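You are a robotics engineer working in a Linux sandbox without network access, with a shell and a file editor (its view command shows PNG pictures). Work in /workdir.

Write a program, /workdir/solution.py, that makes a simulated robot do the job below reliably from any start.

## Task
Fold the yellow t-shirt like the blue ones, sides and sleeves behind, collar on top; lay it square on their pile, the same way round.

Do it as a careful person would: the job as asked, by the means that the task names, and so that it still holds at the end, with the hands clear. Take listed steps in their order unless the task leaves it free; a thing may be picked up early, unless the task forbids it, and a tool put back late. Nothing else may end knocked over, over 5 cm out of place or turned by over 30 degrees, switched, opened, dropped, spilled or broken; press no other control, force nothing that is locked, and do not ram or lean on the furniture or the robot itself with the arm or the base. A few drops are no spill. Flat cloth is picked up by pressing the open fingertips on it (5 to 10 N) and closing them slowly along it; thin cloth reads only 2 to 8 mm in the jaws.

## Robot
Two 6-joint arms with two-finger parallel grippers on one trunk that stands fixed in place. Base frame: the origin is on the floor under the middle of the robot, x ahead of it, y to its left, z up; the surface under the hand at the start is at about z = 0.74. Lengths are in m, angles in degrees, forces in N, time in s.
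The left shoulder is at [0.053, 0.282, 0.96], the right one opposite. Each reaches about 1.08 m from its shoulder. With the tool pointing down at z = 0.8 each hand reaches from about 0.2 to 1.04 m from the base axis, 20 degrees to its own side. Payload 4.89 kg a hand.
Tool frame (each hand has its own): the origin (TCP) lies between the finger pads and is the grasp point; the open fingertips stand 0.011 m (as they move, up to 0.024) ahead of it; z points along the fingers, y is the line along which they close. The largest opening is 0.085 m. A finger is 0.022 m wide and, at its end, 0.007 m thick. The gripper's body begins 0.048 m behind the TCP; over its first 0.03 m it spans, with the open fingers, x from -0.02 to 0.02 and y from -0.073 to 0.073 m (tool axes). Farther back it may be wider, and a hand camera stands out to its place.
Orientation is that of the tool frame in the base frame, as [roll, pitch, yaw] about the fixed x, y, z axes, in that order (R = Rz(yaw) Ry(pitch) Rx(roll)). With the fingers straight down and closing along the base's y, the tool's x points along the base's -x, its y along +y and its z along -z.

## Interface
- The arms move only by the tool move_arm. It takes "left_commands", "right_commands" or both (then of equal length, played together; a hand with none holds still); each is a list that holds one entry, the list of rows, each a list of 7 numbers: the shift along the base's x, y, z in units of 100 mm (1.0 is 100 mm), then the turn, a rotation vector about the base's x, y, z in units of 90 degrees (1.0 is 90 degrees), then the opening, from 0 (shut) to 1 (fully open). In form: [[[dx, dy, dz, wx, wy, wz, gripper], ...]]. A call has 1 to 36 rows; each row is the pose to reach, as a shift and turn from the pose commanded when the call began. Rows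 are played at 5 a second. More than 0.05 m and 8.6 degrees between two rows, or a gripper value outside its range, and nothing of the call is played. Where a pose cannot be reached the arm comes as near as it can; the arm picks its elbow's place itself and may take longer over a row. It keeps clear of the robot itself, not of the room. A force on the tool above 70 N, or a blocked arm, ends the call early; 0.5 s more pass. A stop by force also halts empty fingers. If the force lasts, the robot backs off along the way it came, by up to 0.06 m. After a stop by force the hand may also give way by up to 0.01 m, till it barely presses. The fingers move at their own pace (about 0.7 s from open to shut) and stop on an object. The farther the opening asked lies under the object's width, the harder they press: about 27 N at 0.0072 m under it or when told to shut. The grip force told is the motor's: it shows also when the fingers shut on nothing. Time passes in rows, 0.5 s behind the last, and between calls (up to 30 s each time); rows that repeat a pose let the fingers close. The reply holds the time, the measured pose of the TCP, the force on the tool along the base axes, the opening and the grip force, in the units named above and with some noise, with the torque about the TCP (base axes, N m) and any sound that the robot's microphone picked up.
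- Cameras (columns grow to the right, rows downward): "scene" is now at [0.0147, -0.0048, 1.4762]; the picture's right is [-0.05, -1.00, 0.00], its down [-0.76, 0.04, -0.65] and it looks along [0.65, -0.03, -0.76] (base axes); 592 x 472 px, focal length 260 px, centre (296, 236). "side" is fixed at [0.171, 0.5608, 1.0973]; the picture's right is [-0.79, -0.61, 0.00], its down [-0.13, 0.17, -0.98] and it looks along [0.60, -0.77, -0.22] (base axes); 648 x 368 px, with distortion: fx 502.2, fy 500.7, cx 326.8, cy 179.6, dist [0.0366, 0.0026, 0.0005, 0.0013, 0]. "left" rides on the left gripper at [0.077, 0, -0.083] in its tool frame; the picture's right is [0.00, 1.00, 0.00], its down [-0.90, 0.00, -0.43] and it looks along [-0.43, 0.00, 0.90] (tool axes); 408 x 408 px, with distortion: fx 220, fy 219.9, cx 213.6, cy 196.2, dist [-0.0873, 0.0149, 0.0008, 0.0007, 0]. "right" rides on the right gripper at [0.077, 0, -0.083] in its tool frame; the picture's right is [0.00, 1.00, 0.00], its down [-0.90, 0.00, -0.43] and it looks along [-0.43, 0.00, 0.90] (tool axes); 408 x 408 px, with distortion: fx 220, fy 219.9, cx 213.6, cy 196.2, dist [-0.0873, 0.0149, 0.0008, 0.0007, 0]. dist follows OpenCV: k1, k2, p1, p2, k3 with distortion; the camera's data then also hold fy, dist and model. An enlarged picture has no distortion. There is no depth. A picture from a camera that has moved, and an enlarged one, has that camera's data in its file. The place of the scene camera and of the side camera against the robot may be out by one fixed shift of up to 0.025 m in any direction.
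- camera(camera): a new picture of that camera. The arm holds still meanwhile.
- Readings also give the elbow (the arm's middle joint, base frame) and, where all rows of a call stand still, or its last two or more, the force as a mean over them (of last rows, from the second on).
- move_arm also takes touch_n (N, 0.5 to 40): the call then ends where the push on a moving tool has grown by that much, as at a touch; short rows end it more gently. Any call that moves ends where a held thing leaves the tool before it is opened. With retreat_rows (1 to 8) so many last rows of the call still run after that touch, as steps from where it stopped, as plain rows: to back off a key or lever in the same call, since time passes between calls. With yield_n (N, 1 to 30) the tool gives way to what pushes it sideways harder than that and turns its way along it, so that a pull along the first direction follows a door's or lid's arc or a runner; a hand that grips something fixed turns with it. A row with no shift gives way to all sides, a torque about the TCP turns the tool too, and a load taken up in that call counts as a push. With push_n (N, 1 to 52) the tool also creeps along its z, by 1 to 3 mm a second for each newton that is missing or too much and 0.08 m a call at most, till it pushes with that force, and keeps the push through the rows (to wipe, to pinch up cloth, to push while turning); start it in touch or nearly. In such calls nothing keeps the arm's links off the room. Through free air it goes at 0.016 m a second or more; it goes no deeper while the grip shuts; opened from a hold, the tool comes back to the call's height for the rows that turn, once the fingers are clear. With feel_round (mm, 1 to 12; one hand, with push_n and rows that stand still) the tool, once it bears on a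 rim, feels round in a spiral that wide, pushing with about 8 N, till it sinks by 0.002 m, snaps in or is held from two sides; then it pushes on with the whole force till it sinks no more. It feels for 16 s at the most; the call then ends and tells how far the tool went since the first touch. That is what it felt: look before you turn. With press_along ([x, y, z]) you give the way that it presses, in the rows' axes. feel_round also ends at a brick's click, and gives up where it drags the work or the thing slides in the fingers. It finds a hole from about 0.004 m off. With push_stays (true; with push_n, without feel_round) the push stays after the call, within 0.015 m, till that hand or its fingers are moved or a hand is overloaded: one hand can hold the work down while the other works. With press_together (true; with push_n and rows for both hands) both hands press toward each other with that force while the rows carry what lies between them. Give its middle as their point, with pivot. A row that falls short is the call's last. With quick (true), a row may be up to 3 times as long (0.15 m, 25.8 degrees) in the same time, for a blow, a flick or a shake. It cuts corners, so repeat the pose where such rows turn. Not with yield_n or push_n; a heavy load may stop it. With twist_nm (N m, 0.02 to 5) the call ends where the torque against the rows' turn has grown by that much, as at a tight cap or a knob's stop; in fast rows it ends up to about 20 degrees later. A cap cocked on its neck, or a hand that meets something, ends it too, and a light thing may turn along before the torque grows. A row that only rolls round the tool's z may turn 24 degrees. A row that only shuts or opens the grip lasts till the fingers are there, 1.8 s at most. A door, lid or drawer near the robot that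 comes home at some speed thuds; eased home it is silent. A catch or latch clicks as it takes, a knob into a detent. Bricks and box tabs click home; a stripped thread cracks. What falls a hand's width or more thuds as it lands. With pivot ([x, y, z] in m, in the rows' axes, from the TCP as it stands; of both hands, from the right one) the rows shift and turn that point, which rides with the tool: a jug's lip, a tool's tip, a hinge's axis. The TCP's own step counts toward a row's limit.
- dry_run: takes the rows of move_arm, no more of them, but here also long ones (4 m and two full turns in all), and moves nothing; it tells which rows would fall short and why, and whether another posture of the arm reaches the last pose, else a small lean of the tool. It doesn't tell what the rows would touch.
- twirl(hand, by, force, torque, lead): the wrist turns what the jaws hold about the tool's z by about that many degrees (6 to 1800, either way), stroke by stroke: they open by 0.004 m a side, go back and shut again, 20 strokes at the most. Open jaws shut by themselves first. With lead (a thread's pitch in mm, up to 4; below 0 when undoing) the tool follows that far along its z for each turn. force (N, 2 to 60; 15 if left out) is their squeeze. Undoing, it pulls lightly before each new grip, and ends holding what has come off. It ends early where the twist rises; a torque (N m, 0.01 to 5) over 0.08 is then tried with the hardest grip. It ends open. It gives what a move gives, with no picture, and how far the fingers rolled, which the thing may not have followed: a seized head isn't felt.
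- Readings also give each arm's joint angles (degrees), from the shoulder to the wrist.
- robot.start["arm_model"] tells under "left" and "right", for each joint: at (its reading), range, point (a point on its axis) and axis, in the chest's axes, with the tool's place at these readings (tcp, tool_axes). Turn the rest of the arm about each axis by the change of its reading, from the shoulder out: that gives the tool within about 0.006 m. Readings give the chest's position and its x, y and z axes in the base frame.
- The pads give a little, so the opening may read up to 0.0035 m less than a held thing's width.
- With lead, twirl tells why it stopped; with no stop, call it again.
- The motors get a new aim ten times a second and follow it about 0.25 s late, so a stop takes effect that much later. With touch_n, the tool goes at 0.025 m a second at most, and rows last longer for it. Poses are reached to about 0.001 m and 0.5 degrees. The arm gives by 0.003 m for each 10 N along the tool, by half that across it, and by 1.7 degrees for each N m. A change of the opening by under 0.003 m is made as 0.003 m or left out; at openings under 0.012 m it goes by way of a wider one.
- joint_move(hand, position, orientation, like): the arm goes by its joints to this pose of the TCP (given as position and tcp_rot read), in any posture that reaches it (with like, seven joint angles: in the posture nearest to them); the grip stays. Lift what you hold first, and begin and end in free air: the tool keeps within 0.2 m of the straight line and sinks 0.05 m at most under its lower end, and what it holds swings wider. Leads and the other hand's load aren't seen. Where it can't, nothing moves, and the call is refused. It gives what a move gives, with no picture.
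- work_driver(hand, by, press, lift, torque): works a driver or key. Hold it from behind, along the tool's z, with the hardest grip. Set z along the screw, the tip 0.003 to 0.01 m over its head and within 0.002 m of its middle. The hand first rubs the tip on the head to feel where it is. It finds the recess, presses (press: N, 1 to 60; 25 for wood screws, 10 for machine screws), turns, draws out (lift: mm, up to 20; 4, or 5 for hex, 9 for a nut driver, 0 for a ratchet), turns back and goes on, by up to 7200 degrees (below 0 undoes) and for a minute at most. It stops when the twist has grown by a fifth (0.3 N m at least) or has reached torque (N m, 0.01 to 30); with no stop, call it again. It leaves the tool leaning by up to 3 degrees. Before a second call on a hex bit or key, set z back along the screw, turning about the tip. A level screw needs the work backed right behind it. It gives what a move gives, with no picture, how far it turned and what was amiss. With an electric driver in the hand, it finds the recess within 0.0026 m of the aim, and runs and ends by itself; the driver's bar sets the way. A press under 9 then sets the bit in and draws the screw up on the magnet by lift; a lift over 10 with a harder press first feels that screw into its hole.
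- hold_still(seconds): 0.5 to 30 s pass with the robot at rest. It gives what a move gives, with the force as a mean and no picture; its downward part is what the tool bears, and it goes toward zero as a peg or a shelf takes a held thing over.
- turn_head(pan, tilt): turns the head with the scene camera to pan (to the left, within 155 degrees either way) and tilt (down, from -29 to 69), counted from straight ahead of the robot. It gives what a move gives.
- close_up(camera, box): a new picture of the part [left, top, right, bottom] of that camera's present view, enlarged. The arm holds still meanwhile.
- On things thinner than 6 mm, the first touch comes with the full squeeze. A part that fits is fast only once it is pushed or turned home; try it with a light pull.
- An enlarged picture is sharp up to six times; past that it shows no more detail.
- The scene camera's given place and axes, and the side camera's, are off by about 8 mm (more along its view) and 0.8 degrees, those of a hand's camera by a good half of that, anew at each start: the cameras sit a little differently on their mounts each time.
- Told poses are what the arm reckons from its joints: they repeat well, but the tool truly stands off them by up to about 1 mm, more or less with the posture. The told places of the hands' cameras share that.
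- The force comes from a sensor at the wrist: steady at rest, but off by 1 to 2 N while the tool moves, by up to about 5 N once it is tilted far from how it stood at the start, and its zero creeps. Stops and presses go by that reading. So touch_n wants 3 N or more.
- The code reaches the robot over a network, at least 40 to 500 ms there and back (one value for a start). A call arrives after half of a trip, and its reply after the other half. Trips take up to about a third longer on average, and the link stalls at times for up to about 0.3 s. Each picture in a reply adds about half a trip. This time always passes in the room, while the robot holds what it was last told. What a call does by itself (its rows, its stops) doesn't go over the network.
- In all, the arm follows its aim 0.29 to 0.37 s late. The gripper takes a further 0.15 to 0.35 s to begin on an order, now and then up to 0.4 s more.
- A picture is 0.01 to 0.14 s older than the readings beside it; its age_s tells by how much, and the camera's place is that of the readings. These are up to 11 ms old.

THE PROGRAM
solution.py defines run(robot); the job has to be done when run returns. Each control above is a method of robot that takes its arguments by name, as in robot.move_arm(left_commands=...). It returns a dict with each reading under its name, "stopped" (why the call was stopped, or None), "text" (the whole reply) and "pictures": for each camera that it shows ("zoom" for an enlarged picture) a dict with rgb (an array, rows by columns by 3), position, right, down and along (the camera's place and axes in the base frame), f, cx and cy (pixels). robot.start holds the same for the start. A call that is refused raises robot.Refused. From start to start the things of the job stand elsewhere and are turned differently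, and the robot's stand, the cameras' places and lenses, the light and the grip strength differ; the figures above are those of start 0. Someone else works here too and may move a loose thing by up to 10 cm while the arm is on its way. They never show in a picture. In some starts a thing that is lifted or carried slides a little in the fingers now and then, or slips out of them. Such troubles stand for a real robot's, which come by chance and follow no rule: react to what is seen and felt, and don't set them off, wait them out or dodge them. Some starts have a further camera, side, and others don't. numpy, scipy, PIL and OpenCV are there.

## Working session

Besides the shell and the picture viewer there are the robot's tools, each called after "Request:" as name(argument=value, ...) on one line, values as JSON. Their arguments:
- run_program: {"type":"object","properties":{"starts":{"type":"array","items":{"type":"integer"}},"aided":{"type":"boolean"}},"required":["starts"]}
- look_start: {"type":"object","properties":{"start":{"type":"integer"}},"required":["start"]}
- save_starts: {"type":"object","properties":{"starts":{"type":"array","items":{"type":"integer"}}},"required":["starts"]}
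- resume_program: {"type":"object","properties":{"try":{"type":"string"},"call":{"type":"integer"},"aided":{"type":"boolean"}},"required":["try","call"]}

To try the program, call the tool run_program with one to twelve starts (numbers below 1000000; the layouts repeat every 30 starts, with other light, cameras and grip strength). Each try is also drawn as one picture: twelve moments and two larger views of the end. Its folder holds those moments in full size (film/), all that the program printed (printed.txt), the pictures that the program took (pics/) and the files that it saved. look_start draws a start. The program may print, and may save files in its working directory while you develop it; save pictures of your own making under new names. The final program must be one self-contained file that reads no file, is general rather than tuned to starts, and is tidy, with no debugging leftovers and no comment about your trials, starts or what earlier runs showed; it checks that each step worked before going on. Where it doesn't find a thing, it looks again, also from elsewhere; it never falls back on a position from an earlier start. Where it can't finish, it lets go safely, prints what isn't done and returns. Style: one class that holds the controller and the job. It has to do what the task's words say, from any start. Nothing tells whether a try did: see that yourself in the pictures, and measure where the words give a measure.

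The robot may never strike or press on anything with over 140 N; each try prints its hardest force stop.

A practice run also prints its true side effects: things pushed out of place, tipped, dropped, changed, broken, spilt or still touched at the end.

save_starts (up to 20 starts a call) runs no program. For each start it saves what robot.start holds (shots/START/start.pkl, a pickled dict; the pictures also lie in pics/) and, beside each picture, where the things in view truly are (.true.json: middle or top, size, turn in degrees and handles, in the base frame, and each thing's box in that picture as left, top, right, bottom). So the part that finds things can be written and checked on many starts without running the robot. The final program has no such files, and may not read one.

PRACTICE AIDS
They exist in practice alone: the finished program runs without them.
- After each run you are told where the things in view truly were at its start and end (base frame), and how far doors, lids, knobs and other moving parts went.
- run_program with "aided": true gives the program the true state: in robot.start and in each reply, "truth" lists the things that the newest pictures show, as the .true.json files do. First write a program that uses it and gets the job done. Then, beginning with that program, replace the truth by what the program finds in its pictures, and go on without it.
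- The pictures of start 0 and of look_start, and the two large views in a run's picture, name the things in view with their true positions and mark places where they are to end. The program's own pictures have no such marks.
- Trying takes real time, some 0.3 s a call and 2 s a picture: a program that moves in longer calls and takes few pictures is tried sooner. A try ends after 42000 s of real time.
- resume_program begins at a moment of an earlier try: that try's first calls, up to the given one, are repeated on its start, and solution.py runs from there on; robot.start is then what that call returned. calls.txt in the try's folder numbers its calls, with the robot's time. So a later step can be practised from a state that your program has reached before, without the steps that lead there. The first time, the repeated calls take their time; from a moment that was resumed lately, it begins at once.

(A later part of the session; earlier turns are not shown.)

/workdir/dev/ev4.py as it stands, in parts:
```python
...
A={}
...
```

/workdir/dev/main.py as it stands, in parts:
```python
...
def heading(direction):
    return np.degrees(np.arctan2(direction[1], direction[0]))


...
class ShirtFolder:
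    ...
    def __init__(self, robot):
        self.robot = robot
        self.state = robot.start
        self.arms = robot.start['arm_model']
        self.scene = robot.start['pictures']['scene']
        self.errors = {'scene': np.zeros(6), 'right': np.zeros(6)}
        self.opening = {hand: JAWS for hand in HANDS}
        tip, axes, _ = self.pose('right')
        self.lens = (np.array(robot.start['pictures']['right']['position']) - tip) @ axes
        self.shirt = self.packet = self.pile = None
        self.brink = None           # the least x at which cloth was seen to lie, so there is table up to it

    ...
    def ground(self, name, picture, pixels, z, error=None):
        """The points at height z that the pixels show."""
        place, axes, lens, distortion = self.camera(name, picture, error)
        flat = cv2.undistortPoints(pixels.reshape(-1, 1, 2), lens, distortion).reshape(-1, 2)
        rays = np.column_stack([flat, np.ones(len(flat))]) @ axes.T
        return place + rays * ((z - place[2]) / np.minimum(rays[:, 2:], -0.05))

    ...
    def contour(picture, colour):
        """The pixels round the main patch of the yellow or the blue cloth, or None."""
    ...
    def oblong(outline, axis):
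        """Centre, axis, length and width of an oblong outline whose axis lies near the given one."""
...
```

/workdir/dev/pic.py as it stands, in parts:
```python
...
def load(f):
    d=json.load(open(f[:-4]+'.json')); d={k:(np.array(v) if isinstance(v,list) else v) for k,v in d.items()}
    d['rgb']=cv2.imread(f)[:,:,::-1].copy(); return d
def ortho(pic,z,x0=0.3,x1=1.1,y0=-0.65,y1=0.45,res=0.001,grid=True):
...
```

Request:
run_program(starts=[7170,12451,20732,31085,44017,58239,104231,215323,333347,456798,702020,888899], aided=false)

```text
start 7170: the program ran to its end; ended at 178 s after 100 calls; force stops 0; side effects: none; picture: runs/017_start7170/film.png
truly, at the start (base frame, m): yellow t-shirt middle [0.69, -0.027, 0.742], its own corners (two of the hem, then the upper outer ends) [[0.462, -0.197, 0.742], [0.456, 0.135, 0.742], [0.8, 0.227, 0.743], [0.809, -0.277, 0.743]], the middle of its top edge [0.893, -0.023, 0.742], 100% lying open; folded blue t-shirt middle [0.623, -0.402, 0.771], turned -90.0 degrees; folded blue t-shirt middle [0.633, -0.399, 0.75], turned -93.0 degrees
truly, at the end (base frame, m): yellow t-shirt middle [0.625, -0.402, 0.793], its own corners (two of the hem, then the upper outer ends) [[0.711, -0.352, 0.787], [0.716, -0.454, 0.786], [0.673, -0.355, 0.79], [0.676, -0.444, 0.798]], the middle of its top edge [0.743, -0.406, 0.776], 29% lying open; folded blue t-shirt middle [0.623, -0.402, 0.771], turned -90.0 degrees; folded blue t-shirt middle [0.633, -0.399, 0.75], turned -93.0 degrees
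The yellow shirt lies folded on the pile.

start 12451: the program ran to its end; ended at 167 s after 97 calls; force stops 0; side effects: none; picture: runs/017_start12451/film.png
truly, at the start (base frame, m): yellow t-shirt middle [0.648, -0.063, 0.742], its own corners (two of the hem, then the upper outer ends) [[0.411, -0.222, 0.742], [0.423, 0.111, 0.742], [0.772, 0.185, 0.743], [0.754, -0.319, 0.743]], the middle of its top edge [0.851, -0.07, 0.742], 100% lying open; folded blue t-shirt middle [0.599, -0.445, 0.771], turned -83.0 degrees; folded blue t-shirt middle [0.61, -0.435, 0.75], turned -86.0 degrees
truly, at the end (base frame, m): yellow t-shirt middle [0.594, -0.445, 0.795], its own corners (two of the hem, then the upper outer ends) [[0.667, -0.404, 0.792], [0.687, -0.485, 0.784], [0.636, -0.431, 0.787], [0.647, -0.472, 0.801]], the middle of its top edge [0.71, -0.428, 0.783], 27% lying open; folded blue t-shirt middle [0.598, -0.445, 0.771], turned -83.0 degrees; folded blue t-shirt middle [0.61, -0.435, 0.75], turned -86.0 degrees
The yellow shirt lies folded on the pile.

start 20732: the program ran to its end; ended at 179 s after 97 calls; force stops 0; side effects: none; picture: runs/017_start20732/film.png
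truly, at the start (base frame, m): yellow t-shirt middle [0.656, -0.053, 0.742], its own corners (two of the hem, then the upper outer ends) [[0.43, -0.227, 0.742], [0.419, 0.106, 0.742], [0.762, 0.203, 0.743], [0.779, -0.301, 0.743]], the middle of its top edge [0.859, -0.046, 0.742], 100% lying open; folded blue t-shirt middle [0.518, -0.435, 0.771], turned -90.0 degrees; folded blue t-shirt middle [0.528, -0.432, 0.75], turned -92.0 degrees
truly, at the end (base frame, m): yellow t-shirt middle [0.518, -0.44, 0.793], its own corners (two of the hem, then the upper outer ends) [[0.608, -0.401, 0.787], [0.599, -0.506, 0.786], [0.564, -0.387, 0.791], [0.551, -0.477, 0.793]], the middle of its top edge [0.636, -0.45, 0.781], 29% lying open; folded blue t-shirt middle [0.518, -0.435, 0.771], turned -89.0 degrees; folded blue t-shirt middle [0.528, -0.432, 0.75], turned -92.0 degrees
truly, parts that move: door lever turns from 0 (shut) to 40 (open) degrees: -0 at the start, -0 to -0 on the way, -0 at the end
The yellow shirt lies folded on the pile.

start 31085: the program ran to its end; ended at 176 s after 98 calls; force stops 0; side effects: none; picture: runs/017_start31085/film.png
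truly, at the start (base frame, m): yellow t-shirt middle [0.719, 0.094, 0.742], its own corners (two of the hem, then the upper outer ends) [[0.479, -0.06, 0.742], [0.497, 0.273, 0.742], [0.848, 0.339, 0.743], [0.82, -0.165, 0.743]], the middle of its top edge [0.922, 0.082, 0.742], 100% lying open; folded blue t-shirt middle [0.539, -0.294, 0.771], turned -84.0 degrees; folded blue t-shirt middle [0.551, -0.286, 0.75], turned -87.0 degrees
truly, at the end (base frame, m): yellow t-shirt middle [0.539, -0.296, 0.794], its own corners (two of the hem, then the upper outer ends) [[0.618, -0.223, 0.785], [0.624, -0.344, 0.786], [0.58, -0.261, 0.786], [0.569, -0.31, 0.791]], the middle of its top edge [0.66, -0.293, 0.778], 30% lying open; folded blue t-shirt middle [0.539, -0.294, 0.771], turned -84.0 degrees; folded blue t-shirt middle [0.551, -0.286, 0.75], turned -87.0 degrees
truly, parts that move: door lever turns from 0 (shut) to 40 (open) degrees: -0 at the start, -0 to -0 on the way, -0 at the end
The yellow shirt lies folded on the pile.

start 44017: the program ran to its end; ended at 173 s after 100 calls; force stops 0; side effects: none; picture: runs/017_start44017/film.png
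truly, at the start (base frame, m): yellow t-shirt middle [0.705, 0.068, 0.742], its own corners (two of the hem, then the upper outer ends) [[0.473, -0.097, 0.742], [0.474, 0.236, 0.742], [0.821, 0.32, 0.743], [0.818, -0.185, 0.743]], the middle of its top edge [0.908, 0.067, 0.742], 100% lying open; folded blue t-shirt middle [0.705, -0.352, 0.771], turned -94.0 degrees; folded blue t-shirt middle [0.715, -0.352, 0.75], turned -96.0 degrees
truly, at the end (base frame, m): yellow t-shirt middle [0.703, -0.352, 0.793], its own corners (two of the hem, then the upper outer ends) [[0.792, -0.301, 0.787], [0.786, -0.41, 0.787], [0.755, -0.32, 0.786], [0.758, -0.398, 0.795]], the middle of its top edge [0.823, -0.367, 0.78], 30% lying open; folded blue t-shirt middle [0.705, -0.352, 0.771], turned -94.0 degrees; folded blue t-shirt middle [0.715, -0.352, 0.75], turned -96.0 degrees
truly, parts that move: door lever turns from 0 (shut) to 40 (open) degrees: -0 at the start, -0 to -0 on the way, -0 at the end
The yellow shirt lies folded on the pile.

start 58239: the program ran to its end; ended at 161 s after 99 calls; force stops 0; side effects: none; picture: runs/017_start58239/film.png
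truly, at the start (base frame, m): yellow t-shirt middle [0.605, -0.05, 0.742], its own corners (two of the hem, then the upper outer ends) [[0.363, -0.2, 0.742], [0.386, 0.132, 0.742], [0.737, 0.194, 0.743], [0.702, -0.31, 0.743]], the middle of its top edge [0.807, -0.064, 0.742], 100% lying open; folded blue t-shirt middle [0.507, -0.428, 0.771], turned -91.0 degrees; folded blue t-shirt middle [0.517, -0.426, 0.75], turned -94.0 degrees
truly, at the end (base frame, m): yellow t-shirt middle [0.505, -0.428, 0.794], its own corners (two of the hem, then the upper outer ends) [[0.591, -0.383, 0.786], [0.583, -0.475, 0.787], [0.552, -0.386, 0.791], [0.545, -0.468, 0.802]], the middle of its top edge [0.625, -0.433, 0.78], 29% lying open; folded blue t-shirt middle [0.507, -0.428, 0.771], turned -91.0 degrees; folded blue t-shirt middle [0.517, -0.426, 0.75], turned -94.0 degrees
The yellow shirt lies folded on the pile.

start 104231: the program ran to its end; ended at 161 s after 97 calls; force stops 0; side effects: none; picture: runs/017_start104231/film.png
truly, at the start (base frame, m): yellow t-shirt middle [0.67, 0.106, 0.742], its own corners (two of the hem, then the upper outer ends) [[0.444, -0.067, 0.742], [0.434, 0.266, 0.742], [0.777, 0.362, 0.743], [0.792, -0.143, 0.743]], the middle of its top edge [0.873, 0.112, 0.742], 100% lying open; folded blue t-shirt middle [0.595, -0.292, 0.771], turned -82.0 degrees; folded blue t-shirt middle [0.606, -0.282, 0.75], turned -84.0 degrees
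truly, at the end (base frame, m): yellow t-shirt middle [0.592, -0.293, 0.793], its own corners (two of the hem, then the upper outer ends) [[0.67, -0.221, 0.786], [0.681, -0.338, 0.788], [0.642, -0.247, 0.791], [0.649, -0.329, 0.798]], the middle of its top edge [0.712, -0.279, 0.782], 30% lying open; folded blue t-shirt middle [0.595, -0.292, 0.771], turned -82.0 degrees; folded blue t-shirt middle [0.606, -0.282, 0.75], turned -84.0 degrees
truly, parts that move: door lever turns from 0 (shut) to 40 (open) degrees: -0 at the start, -0 to -0 on the way, -0 at the end
The yellow shirt lies folded on the pile.

start 215323: the program ran to its end; ended at 203 s after 98 calls; force stops 0; side effects: none; picture: runs/017_start215323/film.png
truly, at the start (base frame, m): yellow t-shirt middle [0.712, -0.097, 0.742], its own corners (two of the hem, then the upper outer ends) [[0.494, -0.281, 0.742], [0.468, 0.05, 0.742], [0.807, 0.163, 0.743], [0.846, -0.34, 0.743]], the middle of its top edge [0.914, -0.081, 0.742], 100% lying open; folded blue t-shirt middle [0.585, -0.471, 0.771], turned -88.0 degrees; folded blue t-shirt middle [0.595, -0.466, 0.75], turned -91.0 degrees
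truly, at the end (base frame, m): yellow t-shirt middle [0.582, -0.47, 0.793], its own corners (two of the hem, then the upper outer ends) [[0.662, -0.401, 0.786], [0.667, -0.532, 0.787], [0.634, -0.452, 0.787], [0.643, -0.496, 0.793]], the middle of its top edge [0.704, -0.475, 0.78], 32% lying open; folded blue t-shirt middle [0.585, -0.471, 0.771], turned -88.0 degrees; folded blue t-shirt middle [0.595, -0.466, 0.75], turned -91.0 degrees
The yellow shirt lies folded on the pile.

start 333347: the program ran to its end; ended at 192 s after 97 calls; force stops 0; side effects: none; picture: runs/017_start333347/film.png
truly, at the start (base frame, m): yellow t-shirt middle [0.612, -0.054, 0.742], its own corners (two of the hem, then the upper outer ends) [[0.366, -0.198, 0.742], [0.397, 0.134, 0.742], [0.75, 0.187, 0.743], [0.703, -0.316, 0.743]], the middle of its top edge [0.814, -0.073, 0.742], 100% lying open; folded blue t-shirt middle [0.5, -0.422, 0.771], turned -84.0 degrees; folded blue t-shirt middle [0.512, -0.413, 0.75], turned -87.0 degrees; door lever middle [0.972, 0.461, 1.021], turned to -0.0 degrees (shut 0.0, open 40.0)
truly, at the end (base frame, m): yellow t-shirt middle [0.497, -0.422, 0.793], its own corners (two of the hem, then the upper outer ends) [[0.577, -0.36, 0.786], [0.587, -0.488, 0.786], [0.534, -0.378, 0.791], [0.536, -0.46, 0.792]], the middle of its top edge [0.617, -0.407, 0.78], 30% lying open; folded blue t-shirt middle [0.5, -0.422, 0.771], turned -84.0 degrees; folded blue t-shirt middle [0.512, -0.413, 0.75], turned -87.0 degrees
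truly, parts that move: door lever turns from 0 (shut) to 40 (open) degrees: -0 at the start, -0 to -0 on the way, -0 at the end
The yellow shirt lies folded on the pile.

start 456798: the program ran to its end; ended at 184 s after 98 calls; force stops 0; side effects: none; picture: runs/017_start456798/film.png
truly, at the start (base frame, m): yellow t-shirt middle [0.678, 0.051, 0.742], its own corners (two of the hem, then the upper outer ends) [[0.447, -0.117, 0.742], [0.446, 0.216, 0.742], [0.791, 0.304, 0.743], [0.794, -0.201, 0.743]], the middle of its top edge [0.881, 0.052, 0.742], 100% lying open; folded blue t-shirt middle [0.582, -0.336, 0.771], turned -88.0 degrees; folded blue t-shirt middle [0.592, -0.332, 0.75], turned -91.0 degrees; door lever middle [1.022, 0.561, 1.021], turned to -0.0 degrees (shut 0.0, open 40.0)
truly, at the end (base frame, m): yellow t-shirt middle [0.583, -0.338, 0.793], its own corners (two of the hem, then the upper outer ends) [[0.674, -0.298, 0.787], [0.671, -0.396, 0.786], [0.625, -0.282, 0.791], [0.622, -0.384, 0.802]], the middle of its top edge [0.702, -0.338, 0.776], 28% lying open; folded blue t-shirt middle [0.582, -0.336, 0.771], turned -88.0 degrees; folded blue t-shirt middle [0.592, -0.332, 0.75], turned -91.0 degrees
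truly, parts that move: door lever turns from 0 (shut) to 40 (open) degrees: -0 at the start, -0 to -0 on the way, -0 at the end
The yellow shirt lies folded on the pile.

start 702020: the program ran to its end; ended at 168 s after 97 calls; force stops 0; side effects: none; picture: runs/017_start702020/film.png
truly, at the start (base frame, m): yellow t-shirt middle [0.68, -0.109, 0.742], its own corners (two of the hem, then the upper outer ends) [[0.436, -0.258, 0.742], [0.462, 0.074, 0.742], [0.814, 0.133, 0.743], [0.775, -0.37, 0.743]], the middle of its top edge [0.882, -0.125, 0.742], 100% lying open; folded blue t-shirt middle [0.541, -0.473, 0.771], turned -91.0 degrees; folded blue t-shirt middle [0.551, -0.471, 0.75], turned -94.0 degrees
truly, at the end (base frame, m): yellow t-shirt middle [0.537, -0.471, 0.794], its own corners (two of the hem, then the upper outer ends) [[0.625, -0.425, 0.786], [0.621, -0.519, 0.786], [0.591, -0.427, 0.792], [0.575, -0.507, 0.8]], the middle of its top edge [0.658, -0.476, 0.783], 29% lying open; folded blue t-shirt middle [0.541, -0.473, 0.771], turned -91.0 degrees; folded blue t-shirt middle [0.551, -0.471, 0.75], turned -94.0 degrees
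truly, parts that move: door lever turns from 0 (shut) to 40 (open) degrees: -0 at the start, -0 to -0 on the way, -0 at the end
The yellow shirt lies folded on the pile.

start 888899: the program ran to its end; ended at 155 s after 97 calls; force stops 0; side effects: none; picture: runs/017_start888899/film.png
truly, at the start (base frame, m): yellow t-shirt middle [0.64, -0.021, 0.742], its own corners (two of the hem, then the upper outer ends) [[0.416, -0.196, 0.742], [0.402, 0.136, 0.742], [0.744, 0.236, 0.743], [0.765, -0.268, 0.743]], the middle of its top edge [0.843, -0.012, 0.742], 100% lying open; folded blue t-shirt middle [0.535, -0.366, 0.771], turned -90.0 degrees; folded blue t-shirt middle [0.545, -0.363, 0.75], turned -93.0 degrees
truly, at the end (base frame, m): yellow t-shirt middle [0.531, -0.367, 0.795], its own corners (two of the hem, then the upper outer ends) [[0.618, -0.321, 0.785], [0.603, -0.418, 0.791], [0.579, -0.316, 0.798], [0.572, -0.423, 0.801]], the middle of its top edge [0.653, -0.37, 0.782], 28% lying open; folded blue t-shirt middle [0.535, -0.366, 0.771], turned -90.0 degrees; folded blue t-shirt middle [0.545, -0.363, 0.75], turned -93.0 degrees
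The yellow shirt lies folded on the pile.
```

```bash
cd /workdir && ls runs/017_start7170 runs/017_start7170/pics runs/017_start7170/film; cat dev/pic.py; cat dev/ev2.py; cat dev/crop.py; python dev/ev2.py 017
```

```text
runs/017_start7170:
calls.txt
film
film.png
pics
printed.txt
solution.py

runs/017_start7170/film:
00_0s.png
01_12s.png
02_22s.png
03_39s.png
04_55s.png
05_67s.png
06_86s.png
07_96s.png
08_113s.png
09_137s.png
10_156s.png
11_178s.png

runs/017_start7170/pics:
000_left.json
000_left.png
000_right.json
000_right.png
000_scene.json
000_scene.png
000_side.json
000_side.png
001_scene.json
001_scene.png
003_zoom.json
003_zoom.png
007_right.json
007_right.png
011_right.json
011_right.png
014_right.json
014_right.png
018_right.json
018_right.png
019_scene.json
019_scene.png
022_right.json
022_right.png
030_right.json
030_right.png
031_scene.json
031_scene.png
033_zoom.json
033_zoom.png
035_zoom.json
035_zoom.png
043_zoom.json
043_zoom.png
050_zoom.json
050_zoom.png
052_zoom.json
052_zoom.png
059_zoom.json
059_zoom.png
066_zoom.json
066_zoom.png
069_right.json
069_right.png
077_zoom.json
077_zoom.png
086_right.json
086_right.png
089_right.json
089_right.png
098_zoom.json
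098_zoom.png
105_right.json
105_right.png
113_zoom.json
113_zoom.png
117_zoom.json
117_zoom.png
123_right.json
123_right.png
import json,cv2,numpy as np,sys
sys.path.insert(0,'/workdir/dev')
from lib import *
def load(f):
    d=json.load(open(f[:-4]+'.json')); d={k:(np.array(v) if isinstance(v,list) else v) for k,v in d.items()}
    d['rgb']=cv2.imread(f)[:,:,::-1].copy(); return d
def ortho(pic,z,x0=0.3,x1=1.1,y0=-0.65,y1=0.45,res=0.001,grid=True):
    X,Y=np.meshgrid(np.arange(x1,x0,-res),np.arange(y1,y0,-res),indexing='ij')
    uv=project(pic,np.stack([X,Y,np.full_like(X,z)],-1)).astype(np.float32)
    im=cv2.remap(pic['rgb'],uv[...,0],uv[...,1],cv2.INTER_LINEAR)[:,:,::-1].copy()
    if grid:
        ov=im.copy()
        for x in np.arange(np.ceil(x0/0.05)*0.05,x1,0.05):
            r=int(round((x1-x)/res)); cv2.line(ov,(0,r),(im.shape[1],r),(0,0,0),1); cv2.putText(im,'%.2f'%x,(0,r),0,0.4,(0,0,255));cv2.putText(ov,'%.2f'%x,(0,r),0,0.4,(0,0,255))
        for y in np.arange(np.ceil(y0/0.05)*0.05,y1,0.05):
            c=int(round((y1-y)/res)); cv2.line(ov,(c,0),(c,im.shape[0]),(0,0,0),1); cv2.putText(im,'%.2f'%y,(c,12),0,0.4,(0,0,255));cv2.putText(ov,'%.2f'%y,(c,12),0,0.4,(0,0,255))
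        im=cv2.addWeighted(im,0.7,ov,0.3,0)
    return im
import sys,glob,json,numpy as np
from scipy.spatial.transform import Rotation
def rz(d): return Rotation.from_euler('z',d,degrees=True).as_matrix()
for d in sorted(glob.glob(f'/workdir/runs/{sys.argv[1]}_start*'),key=lambda d:int(d.split('start')[-1])):
    L=[l for l in open(d+'/log.txt') if l.startswith('T end')]
    if not L: print(d,'no end'); continue
    T=json.loads(L[-1][6:]); y=T[0]; p=T[1]; R=rz(p['yaw']+90); c=np.array(p['centre'])
    f=lambda x:np.int32(np.round(((np.array(x)-c)@R)[...,:2]*1000)).tolist()
    o=(np.load(d+'/o_end.npy')-c)@R*1000
    print(d[-3:],'corners',f(y['corners']),'own',f(y['own_corners']),'neck',f(y['neck']),'top',y['top_z'],'open',y['lies_open'],'seen',np.int32(o.min(0)[:2]),np.int32(o.max(0)[:2]))
"""ortho crops of saved hand pictures: crop.py RUN names starts size cols"""
import sys,glob,os;sys.path.insert(0,'/workdir/dev')
from pic import *
import main
run=sys.argv[1]; st=sys.argv[3].split(',') if sys.argv[3]!='all' else sorted((d.split('start')[-1] for d in glob.glob(f'/workdir/runs/{run}_start*')),key=int)
N=int(sys.argv[4]); ims=[]
for s in st:
    for n in sys.argv[2].split(','):
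        f=f'/workdir/runs/{run}_start{s}/v_{n}.png'; im=np.zeros((N,N,3),np.uint8)
        if os.path.exists(f):
            p=load(f)
            if p['rgb'].shape[0]==p['rgb'].shape[1] and 'dist' in p:
                o=np.load(f'/workdir/runs/{run}_start{s}/o_{n}.npy'); c=(o.min(0)+o.max(0))/2; h=max(0.16,np.ptp(o[:,0])/2+0.02)
                im=cv2.resize(ortho(p,c[2],c[0]-h,c[0]+h,c[1]-h,c[1]+h,2*h/N,grid=False),(N,N))
            else:
                a=p['rgb'][:,:,::-1]; k=min(a.shape[:2]); y,x=(a.shape[0]-k)//2,(a.shape[1]-k)//2; im=cv2.resize(a[y:y+k,x:x+k],(N,N),interpolation=cv2.INTER_AREA)
        cv2.putText(im,f'{s}:{n}',(3,14),0,0.5,(0,0,255),1); ims.append(im)
cols=int(sys.argv[5])
while len(ims)%cols: ims.append(np.zeros((N,N,3),np.uint8))
cv2.imwrite('/workdir/dev/m.png',np.vstack([np.hstack(ims[i:i+cols]) for i in range(0,len(ims),cols)]))Traceback (most recent call last):
  File "/workdir/dev/ev2.py", line 5, in <module>
    L=[l for l in open(d+'/log.txt') if l.startswith('T end')]
                  ~~~~^^^^^^^^^^^^^^
FileNotFoundError: [Errno 2] No such file or directory: '/workdir/runs/017_start7170/log.txt'
```

View /workdir/runs/017_start7170/film.png

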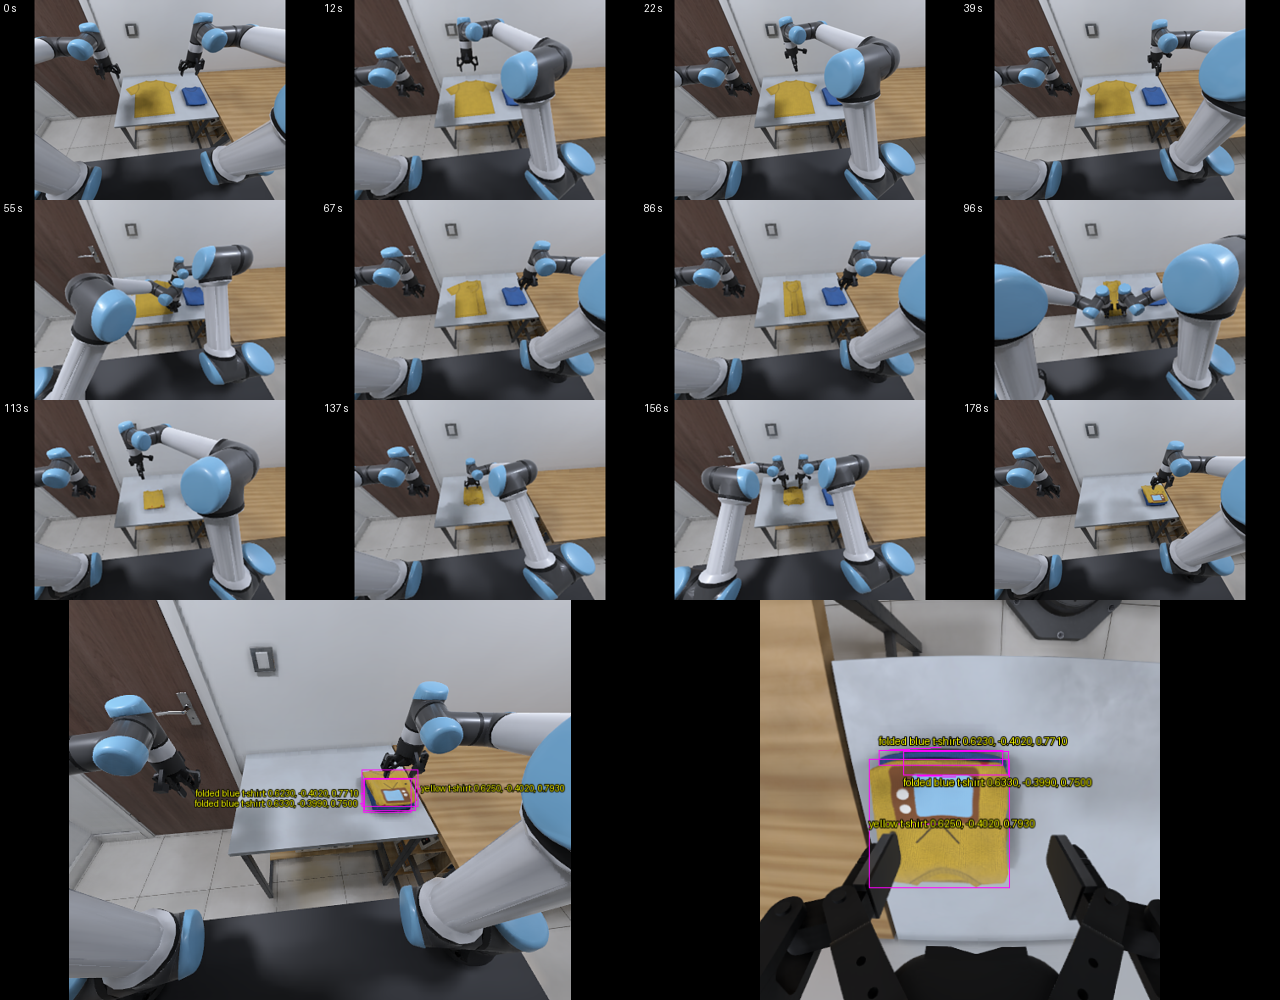

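```bash
cd /workdir && cat > dev/ev5.py <<'EOF'
"""unaided runs: top view of the result with the pile's outline (seen from the same camera before), and measures"""
import sys,glob;sys.path.insert(0,'/workdir/dev')
from pic import *
import main
F=main.ShirtFolder; f=F.__new__(F); f.errors={'right':np.zeros(6)}
N=int(sys.argv[2]) if len(sys.argv)>2 else 390; ims=[]
for d in sorted(glob.glob(f'/workdir/runs/{sys.argv[1]}_start*'),key=lambda d:int(d.split('start')[-1])):
    P=[load(x) for x in sorted(glob.glob(d+'/pics/*_right.png'))[1:]]; end=P[-1]
    pp=[p for p in P[:-1] if np.linalg.norm(p['position']-end['position'])<0.03][-1]
    pile=f.oblong(f.ground('right',pp,f.contour(pp,'blue'),0.774),np.array([1.,0,0]))
    y=f.oblong(f.ground('right',end,f.contour(end,'yellow'),0.797),pile.axis)
    loc=lambda o:np.column_stack([(o-pile.centre)@pile.axis,(o-pile.centre)@pile.across])*1000
    a,b=loc(pile.outline),loc(y.outline)
    print('%7s'%d.split('start')[-1],'dL %+.0f dW %+.0f dspan %+.0f'%tuple(1000*np.array([y.length-pile.length,y.width-pile.width,y.span-pile.span])),
      '| beyond pile: far %+.0f left %+.0f near %+.0f right %+.0f'%(*(b.max(0)-a.max(0)),*(a.min(0)-b.min(0))),'| turn %+.1f'%(main.heading(y.axis)-main.heading(pile.axis)),'| span-W %.0f'%(1000*(y.span-y.width)))
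    c=pile.centre; h=0.155; im=cv2.resize(ortho(end,0.797,c[0]-h,c[0]+h,c[1]-h,c[1]+h,2*h/N,grid=False),(N,N))
    for x,yv,_ in pile.outline[::5]: cv2.circle(im,(int((c[1]+h-yv)*N/2/h),int((c[0]+h-x)*N/2/h)),1,(255,0,255),-1)
    cv2.putText(im,d.split('start')[-1],(3,14),0,0.5,(0,0,255),1); ims.append(im)
while len(ims)%4: ims.append(ims[0]*0)
cv2.imwrite('/workdir/dev/m.png',np.vstack([np.hstack(ims[i:i+4]) for i in range(0,len(ims),4)]))
EOF
python dev/ev5.py 017
```

```text
   7170 dL +6 dW +8 dspan +17 | beyond pile: far +13 left +7 near -7 right +10 | turn -0.2 | span-W 11
  12451 dL +9 dW +2 dspan +5 | beyond pile: far +12 left -2 near -4 right +7 | turn -2.1 | span-W 7
  20732 dL +6 dW +9 dspan +15 | beyond pile: far +16 left -1 near -5 right +18 | turn -4.0 | span-W 10
  31085 dL +8 dW +12 dspan +21 | beyond pile: far +14 left +6 near -2 right +15 | turn -2.7 | span-W 12
  44017 dL +9 dW +14 dspan +23 | beyond pile: far +12 left +8 near -2 right +15 | turn -1.4 | span-W 13
  58239 dL +11 dW +7 dspan +15 | beyond pile: far +13 left +6 near -3 right +9 | turn -1.3 | span-W 11
 104231 dL +11 dW +9 dspan +18 | beyond pile: far +13 left +9 near -2 right +9 | turn -0.4 | span-W 12
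 215323 dL +11 dW +19 dspan +30 | beyond pile: far +16 left +12 near -1 right +19 | turn -1.2 | span-W 14
 333347 dL +10 dW +13 dspan +21 | beyond pile: far +13 left +8 near -3 right +12 | turn -0.7 | span-W 11
 456798 dL +5 dW +4 dspan +9 | beyond pile: far +12 left -1 near -5 right +9 | turn -3.0 | span-W 9
 702020 dL +9 dW +7 dspan +14 | beyond pile: far +12 left +7 near -3 right +7 | turn +0.5 | span-W 12
 888899 dL +9 dW +1 dspan +8 | beyond pile: far +13 left -1 near -2 right +8 | turn -1.3 | span-W 9
```

View /workdir/dev/m.png

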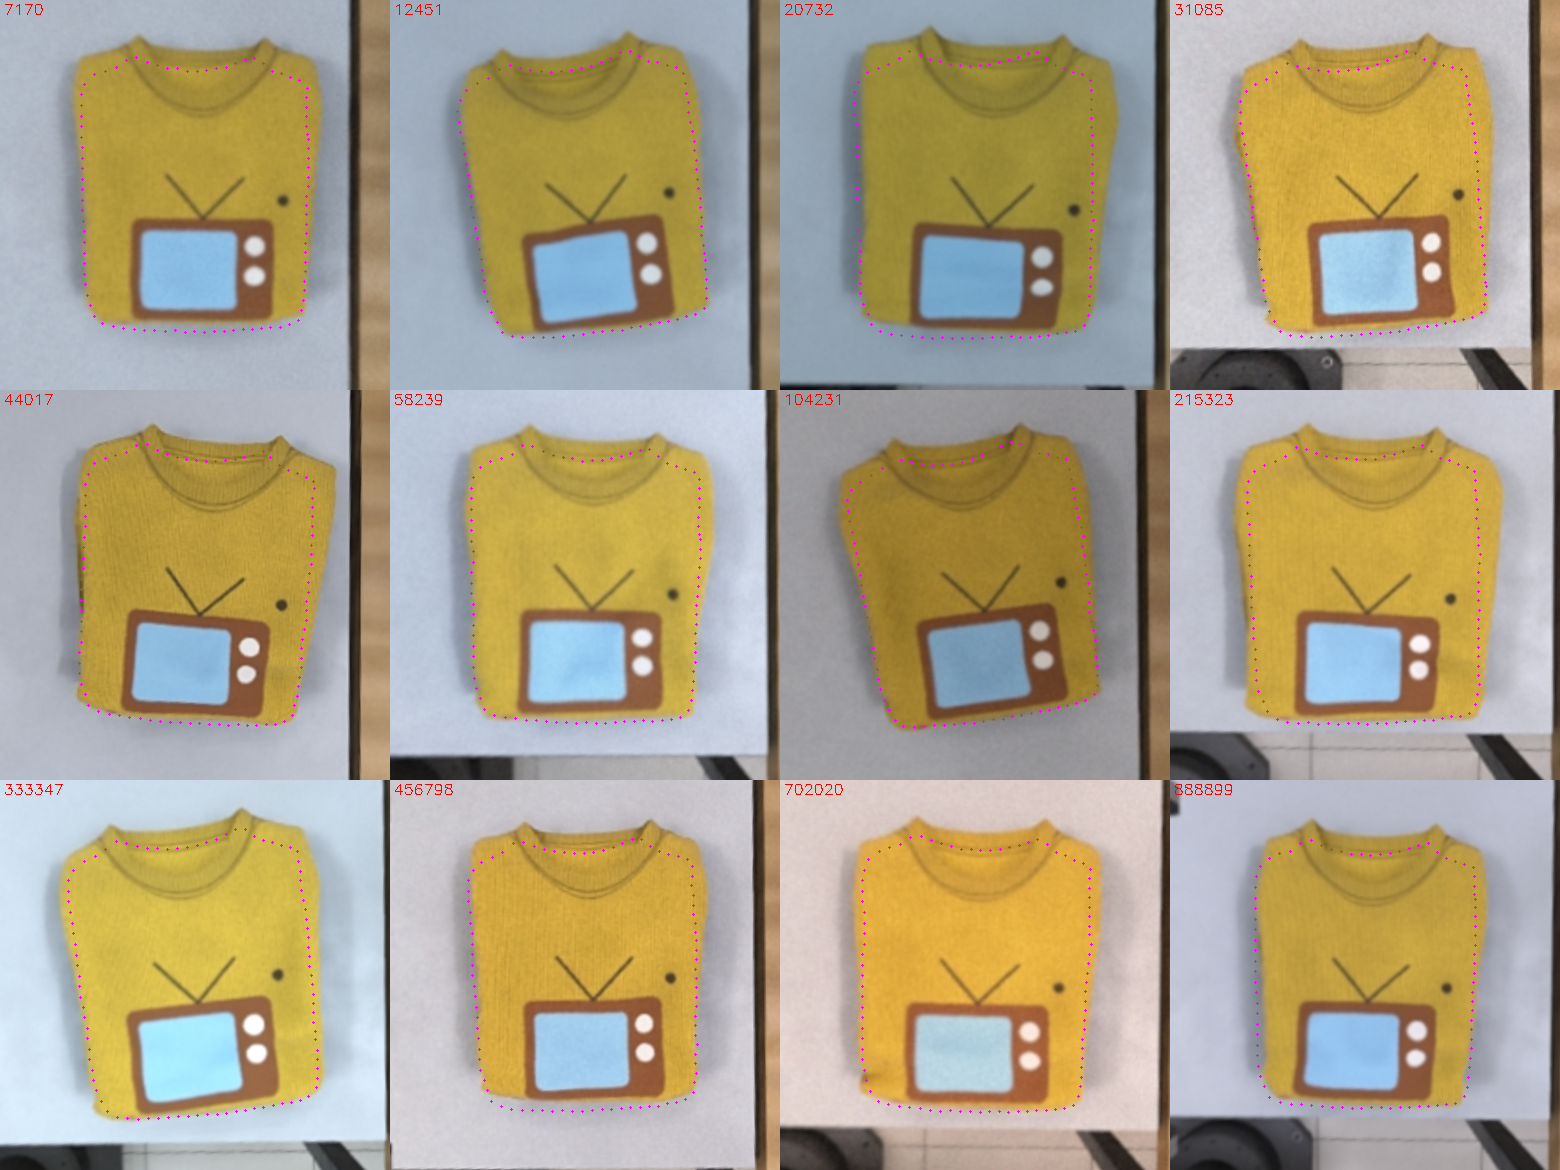

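```bash
cd /workdir && grep '^T end' runs/015_start1203/log.txt | cut -c1-1500; python dev/ev2.py 015; cat dev/ev3.py; cat dev/ev4.py; python dev/ev5.py 015
```

```text
T end [{"name": "yellow t-shirt", "centre": [0.589, -0.307, 0.794], "corners": [[0.481, -0.384, 0.796], [0.698, -0.406, 0.781], [0.708, -0.225, 0.786], [0.488, -0.225, 0.79]], "top_z": 0.814, "own_corners": [[0.671, -0.257, 0.785], [0.67, -0.353, 0.786], [0.628, -0.259, 0.797], [0.622, -0.309, 0.792]], "lies_open": 0.29, "neck": [0.71, -0.315, 0.779]}, {"name": "folded blue t-shirt", "centre": [0.591, -0.302, 0.771], "size": [0.189, 0.229, 0.021], "yaw": -90.0, "tilt": 0, "foot_top_z": [0.761, 0.782]}, {"name": "folded blue t-shirt", "centre": [0.601, -0.299, 0.75], "size": [0.189, 0.229, 0.021], "yaw": -93.0, "tilt": 0, "foot_top_z": [0.738, 0.762]}]
203 corners [[-110, -82], [107, -104], [117, 77], [-103, 77]] own [[80, 45], [79, -51], [37, 43], [31, -7]] neck [119, -13] top 0.814 open 0.29 seen [-114 -105] [125  93]
994 corners [[-103, 80], [-113, -80], [105, -97], [110, 86]] own [[79, 24], [75, -40], [36, 49], [42, -56]] neck [116, -6] top 0.813 open 0.28 seen [-117 -100] [121  91]
315 corners [[-97, 79], [-95, -84], [111, -99], [113, 93]] own [[87, 44], [85, -61], [48, 45], [40, 0]] neck [121, -8] top 0.817 open 0.28 seen [-106 -103] [128  96]
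006 corners [[-104, 79], [-102, -85], [104, -100], [112, 83]] own [[80, 57], [83, -53], [38, 49], [33, -57]] neck [115, -9] top 0.813 open 0.29 seen [-111 -102] [121 103]
669 corners [[-102, 86], [-104, -85], [109, -88], [110, 84]] own [[77, 31], [69, -43], [31, 42], [23, -61]] neck [115, 3] top 0.814 open 0.29 seen [-115  -94] [119  95]
010 corners [[-100, 83], [-105, -76], [88, -106], [109, 92]] own [[67, 12], [77, -59], [52, 32], [38, -60]] neck [114, 1] top 0.82 open 0.28 seen [-111 -104] [121  97]
511 corners [[-94, 89], [-105, -83], [104, -100], [103, 91]] own [[68, 45], [77, -50], [41, 46], [35, -50]] neck [115, -9] top 0.817 open 0.28 seen [-113 -105] [117  90]
983 corners [[-99, 88], [-112, -82], [106, -93], [112, 90]] own [[88, 44], [73, -55], [35, 42], [36, -38]] neck [117, -1] top 0.814 open 0.29 seen [-115 -100] [123  99]
369 corners [[-95, 84], [-99, -77], [106, -100], [115, 90]] own [[85, 32], [91, -49], [48, 44], [40, -4]] neck [120, -1] top 0.815 open 0.29 seen [-107  -98] [126  97]
021 corners [[-98, 82], [-109, -74], [101, -112], [115, 88]] own [[68, 33], [76, -64], [67, 31], [48, -49]] neck [121, -13] top 0.816 open 0.3 seen [-113 -114] [123  93]
023 corners [[-107, 79], [-108, -87], [102, -93], [106, 99]] own [[77, 29], [71, -63], [25, 47], [34, -48]] neck [114, 7] top 0.814 open 0.3 seen [-117 -102] [122 101]
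028 corners [[-102, -76], [109, -96], [110, 94], [-99, 84]] own [[82, 32], [88, -53], [49, 38], [39, -6]] neck [118, 4] top 0.814 open 0.28 seen [-107  -98] [125 102]
import sys,glob,json,re,numpy as np;sys.path[:0]=['/workdir/dev']
from main import *
F=ShirtFolder
for d in sorted(glob.glob(f'/workdir/runs/{sys.argv[1]}_start*'),key=lambda d:int(d.split('start')[-1])):
    log=open(d+'/log.txt').read().split('\n'); out=[]
    for pl in [l for l in log if re.match(r'packet\d',l)][1:]:
        pl=pl.split(); name=pl[0]; yaw=float(pl[pl.index('yaw')+1])
        P=F.oblong(np.load(f'{d}/o_{name}.npy'),turn(UP,yaw)[:,0]); o=-P.axis
        e=[F.edge(P,o,s*0.065) for s in (1,-1)]; skew=(e[0]-e[1])@o
        t=json.loads([l for l in log if l.startswith('T '+name)][-1].split(' ',2)[2])[0]
        hem=(np.array(t['own_corners'][:2])-P.centre); nk=np.array(t['neck'])-P.centre
        out.append('yaw %4.0f L %3.0f W %3.0f sp %3.0f skew %5.1f hem-neck %5.1f hemw %3.0f gap %3.0f top %3.0f'%(yaw,P.length*1000,P.width*1000,P.span*1000,skew*1000,(hem.mean(0)-nk)@P.across*1000,abs((hem[0]-hem[1])@P.across)*1000,(nk-hem.mean(0))@P.axis*1000,t['top_z']*1000-740))
    print(d[-3:],log[0][7:90]); print('    ',' | '.join(out))
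import sys,glob,json,re,numpy as np;sys.path[:0]=['/workdir/dev']
from main import *
F=ShirtFolder
def prof(d,name,yaw,z):
    o=np.load(f'{d}/o_{name}.npy'); eye=np.array(json.load(open(f'{d}/v_{name}.json'))['position']); o=eye+(o-eye)*(eye[2]-z)/(eye[2]-o[0,2])
    P=F.oblong(o,turn(UP,yaw)[:,0]); u=o@P.axis; v=(o-P.centre)@P.across; u=u-u.min()
    st=[0.012,0.03,0.06,0.09,0.12,0.15,0.18,0.2]+([0.24,0.28,0.32,0.36,0.39] if P.length>0.3 else [])
    return np.array([[v[np.abs(u-s)<0.004].max(),v[np.abs(u-s)<0.004].min()] for s in st])*1000
A={}
for d in sorted(glob.glob(f'/workdir/runs/{sys.argv[1]}_start*'),key=lambda d:int(d.split('start')[-1])):
    log=open(d+'/log.txt').read().split('\n'); row=[]
    for name,z in (('packet1',0.748),('packet3',0.754),('end',0.80)):
        pl=[l for l in log if l.startswith(name+' c')][-1].split(); p=prof(d,name,float(pl[pl.index('yaw')+1]),z); A.setdefault(name,[]).append(p)
        row.append(str(np.int32(p[:,0]-p[:,1])))
    print(d[-3:],*row)
for k,v in A.items(): m=np.mean(v,0); print(k,np.int32(m[:,0]),np.int32(m[:,1]),np.int32(m[:,0]-m[:,1]))
   1203 dL +11 dW +5 dspan +13 | beyond pile: far +15 left -0 near -1 right +14 | turn -2.1 | span-W 11
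   3994 dL +13 dW -0 dspan +7 | beyond pile: far +12 left -3 near +3 right +9 | turn -1.4 | span-W 10
  23315 dL +5 dW +6 dspan +12 | beyond pile: far +14 left +3 near -7 right +10 | turn -1.5 | span-W 10
  45006 dL +7 dW +5 dspan +18 | beyond pile: far +11 left +6 near -3 right +12 | turn -3.0 | span-W 17
  66669 dL +10 dW +3 dspan +4 | beyond pile: far +9 left +0 near +1 right +4 | turn -0.0 | span-W 5
  93010 dL +7 dW +4 dspan +15 | beyond pile: far +12 left +1 near -2 right +14 | turn -3.6 | span-W 14
 151511 dL +4 dW +2 dspan +10 | beyond pile: far +8 left -2 near -1 right +12 | turn -2.9 | span-W 11
 299983 dL +13 dW +7 dspan +13 | beyond pile: far +14 left +4 near +1 right +10 | turn -1.3 | span-W 10
 370369 dL +10 dW +3 dspan +11 | beyond pile: far +15 left +4 near -5 right +8 | turn -1.4 | span-W 11
 600021 dL +11 dW +8 dspan +17 | beyond pile: far +12 left -2 near -1 right +20 | turn -5.3 | span-W 13
 810023 dL +16 dW +11 dspan +16 | beyond pile: far +13 left +7 near +3 right +9 | turn +0.1 | span-W 9
 990028 dL +8 dW +5 dspan +14 | beyond pile: far +12 left +7 near -4 right +7 | turn -0.1 | span-W 13
```

```bash
cd /workdir && python dev/ev4.py 015; python dev/ev4.py 014 | tail -3; grep -E 'ALLOWANCE =' runs/014_start64/solution.py; cat runs/014_start64/solution.py | sed -n '/^MODE/,$p'
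cat > dev/ev6.py <<'EOF'
"""width profiles (strip, packet, end) from the program's own top views; works for unaided runs"""
import sys,glob;sys.path.insert(0,'/workdir/dev')
from pic import *
import main
F=main.ShirtFolder; f=F.__new__(F); f.errors={'right':np.zeros(6)}; A={}
for d in sorted(glob.glob(f'/workdir/runs/{sys.argv[1]}_start*'),key=lambda d:int(d.split('start')[-1])):
    P=[load(x) for x in sorted(glob.glob(d+'/pics/*_right.png'))[1:]]; row=[]
    pile=f.oblong(f.ground('right',P[-3],f.contour(P[-3],'blue'),0.774),np.array([1.,0,0]))
    for name,p,z in (('strip',P[6],0.748),('packet',P[7],0.754),('end',P[-1],0.797)):
        o=f.ground('right',p,f.contour(p,'yellow'),z); B=F.oblong(o,np.array([1.,0,0])); u=o@B.axis; v=(o-B.centre)@B.across; u-=u.min()
        st=[0.015,0.08,0.15,0.22,0.28,0.34,0.39] if name=='strip' else [0.015,0.05,0.1,0.15,0.19]
        w=np.array([np.ptp(v[np.abs(u-s)<0.004]) for s in st])*1000; A.setdefault(name,[]).append(w); row.append(str(np.int32(w)))
    n=int(d.split('start')[-1]); print('%7d %2d'%(n,n%30),'pile %.0f %.0f'%(pile.width*1000,pile.span*1000),*row)
for k,v in A.items(): print(k,np.int32(np.mean(v,0)),np.round(np.std(v,0),1))
EOF
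python dev/ev6.py 015; python dev/ev6.py 017
```

```text
203 [172 174 175 174 173 173 173 173 172 171 171 170 169] [170 172 177 179 177 176 171 167] [164 166 171 179 187 193 191 179]
994 [167 170 172 173 174 173 173 175 175 174 175 176 177] [170 169 174 176 177 176 176 175] [164 166 169 171 176 183 186 182]
315 [176 176 178 178 176 177 177 178 180 179 181 182 181] [174 176 178 178 179 181 183 180] [170 170 176 179 185 193 190 184]
006 [175 176 177 179 177 178 177 178 179 177 178 177 176] [171 174 178 182 184 183 179 176] [169 169 175 183 188 196 199 181]
669 [171 172 171 173 174 174 174 175 176 175 177 178 179] [172 175 176 180 182 181 178 180] [173 176 175 177 180 184 183 179]
010 [174 176 177 178 178 177 178 177 177 175 173 177 187] [167 169 171 176 178 180 184 181] [165 169 172 177 181 190 194 190]
511 [174 175 176 177 176 176 178 178 177 176 177 178 177] [173 175 177 179 178 175 176 174] [169 172 174 179 184 189 188 183]
983 [180 182 183 183 181 180 180 180 179 179 181 179 182] [176 179 181 184 187 186 186 182] [175 177 176 179 186 192 191 186]
369 [170 171 172 172 170 170 171 171 172 172 173 172 172] [165 167 172 175 179 181 182 183] [164 166 170 176 180 188 190 184]
021 [169 171 169 173 174 174 174 175 174 172 177 178 177] [168 169 172 175 176 178 178 176] [163 168 178 183 188 197 199 193]
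023 [180 181 181 182 179 178 177 177 178 177 177 179 179] [175 179 181 184 186 187 189 182] [171 179 183 185 190 196 190 188]
028 [168 170 172 174 174 174 173 173 174 174 176 178 179] [167 171 176 180 182 183 184 182] [166 167 172 179 186 192 195 190]
packet1 [87 87 88 88 87 87 87 88 88 88 88 88 89] [-86 -87 -87 -88 -88 -88 -87 -87 -88 -87 -88 -88 -89] [173 174 175 176 175 175 175 176 176 175 176 177 178]
packet3 [85 86 88 89 90 90 90 88] [-85 -86 -88 -89 -90 -90 -90 -90] [171 173 176 179 181 181 181 178]
end [84 85 87 89 92 95 96 92] [-84 -85 -87 -89 -92 -95 -95 -92] [168 170 174 179 184 191 191 185]
packet1 [90 90 91 91 91 91 91 91 91 91 91 91 91] [-90 -91 -91 -92 -92 -91 -91 -91 -91 -90 -91 -93 -93] [180 181 183 183 184 183 183 183 183 182 183 184 184]
packet3 [88 89 91 92 93 92 92 91] [-91 -91 -91 -91 -92 -92 -93 -91] [179 180 182 184 185 185 185 182]
end [87 88 90 92 95 98 99 95] [-86 -88 -90 -92 -95 -98 -98 -95] [174 176 181 185 190 196 197 191]
    HEM_ALLOWANCE = 0.003           # a fold's loop takes up cloth, so its hinge lies this far outside its edge
    SLEEVE_ALLOWANCE = 0.010
    HALF_ALLOWANCE = 0.010
MODE='all'
VAR={9:dict(HEM_ALLOWANCE=0.001,SLEEVE_ALLOWANCE=0.007),20:dict(HEM_ALLOWANCE=0.001,SLEEVE_ALLOWANCE=0.007),17:dict(HALF_ALLOWANCE=0.014),11:dict(HALF_ALLOWANCE=0.014)}
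   1203  3 pile 179 183 [173 175 173 173 172 170 169] [175 176 179 176 171] [167 172 184 195 185]
   3994  4 pile 180 183 [168 174 174 176 175 177 178] [177 177 178 176 176] [167 170 176 185 188]
  23315  5 pile 179 183 [177 179 177 180 180 182 181] [177 177 179 182 183] [171 176 183 194 189]
  45006  6 pile 176 179 [172 174 175 175 174 174 172] [175 176 178 178 172] [167 171 182 194 183]
  66669  9 pile 182 185 [174 174 176 178 177 179 182] [180 181 183 184 181] [178 180 182 188 187]
  93010 10 pile 182 186 [177 179 180 180 177 173 187] [178 177 179 182 187] [170 174 182 194 197]
 151511 11 pile 176 179 [171 174 174 175 173 174 174] [177 175 176 173 171] [167 172 179 187 183]
 299983 13 pile 177 181 [179 180 178 177 178 180 180] [181 182 185 186 183] [176 175 181 192 189]
 370369 19 pile 187 190 [178 181 178 177 179 179 178] [179 180 184 188 191] [174 178 186 195 201]
 600021 21 pile 178 182 [167 170 171 171 170 175 175] [169 169 171 174 173] [162 173 184 196 195]
 810023 23 pile 184 187 [183 186 182 182 180 182 182] [184 188 190 191 194] [179 189 191 202 195]
 990028 28 pile 181 185 [170 175 175 174 174 177 180] [174 178 181 184 185] [169 173 183 194 195]
strip [174 177 176 176 176 177 178] [4.7 4.1 2.9 2.9 3.2 3.6 4.8]
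packet [177 178 180 181 180] [3.8 4.2 4.7 5.5 7.6]
end [171 175 183 193 191] [4.9 5.  3.6 4.2 5.5]
   7170  0 pile 178 180 [174 176 178 177 176 180 180] [180 179 182 183 180] [173 178 182 193 195]
  12451  1 pile 180 184 [176 177 178 177 176 172 172] [178 177 178 176 174] [170 174 180 188 185]
  20732  2 pile 186 189 [182 182 184 184 185 185 187] [187 185 185 185 189] [181 188 190 200 202]
  31085  5 pile 180 184 [187 191 187 187 183 183 181] [188 189 192 189 184] [175 181 190 203 196]
  44017  7 pile 179 183 [180 181 178 176 176 177 177] [178 179 180 179 182] [174 179 191 204 203]
  58239  9 pile 179 182 [179 182 181 181 179 180 175] [184 183 183 183 182] [172 176 182 195 192]
 104231 11 pile 178 181 [181 182 181 180 179 179 178] [179 181 180 178 177] [170 177 183 196 194]
 215323 13 pile 181 184 [184 187 189 186 184 185 184] [196 193 192 188 181] [189 191 200 211 211]
 333347 17 pile 184 187 [191 190 188 188 186 184 183] [191 189 187 188 189] [182 188 193 203 203]
 456798 18 pile 176 180 [175 177 175 175 174 173 172] [178 177 177 180 177] [169 174 177 186 183]
 702020 20 pile 178 183 [176 180 181 181 179 179 177] [184 183 181 180 177] [175 180 186 196 193]
 888899 29 pile 173 175 [166 168 170 169 168 168 168] [169 169 171 173 173] [159 163 171 181 177]
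strip [179 181 181 180 179 179 178] [6.2 6.1 5.3 5.3 4.9 5.2 5.1]
packet [183 182 182 182 180] [6.9 6.3 5.8 4.9 5.1]
end [174 179 186 196 195] [7.2 7.4 7.6 8.2 9.2]
```

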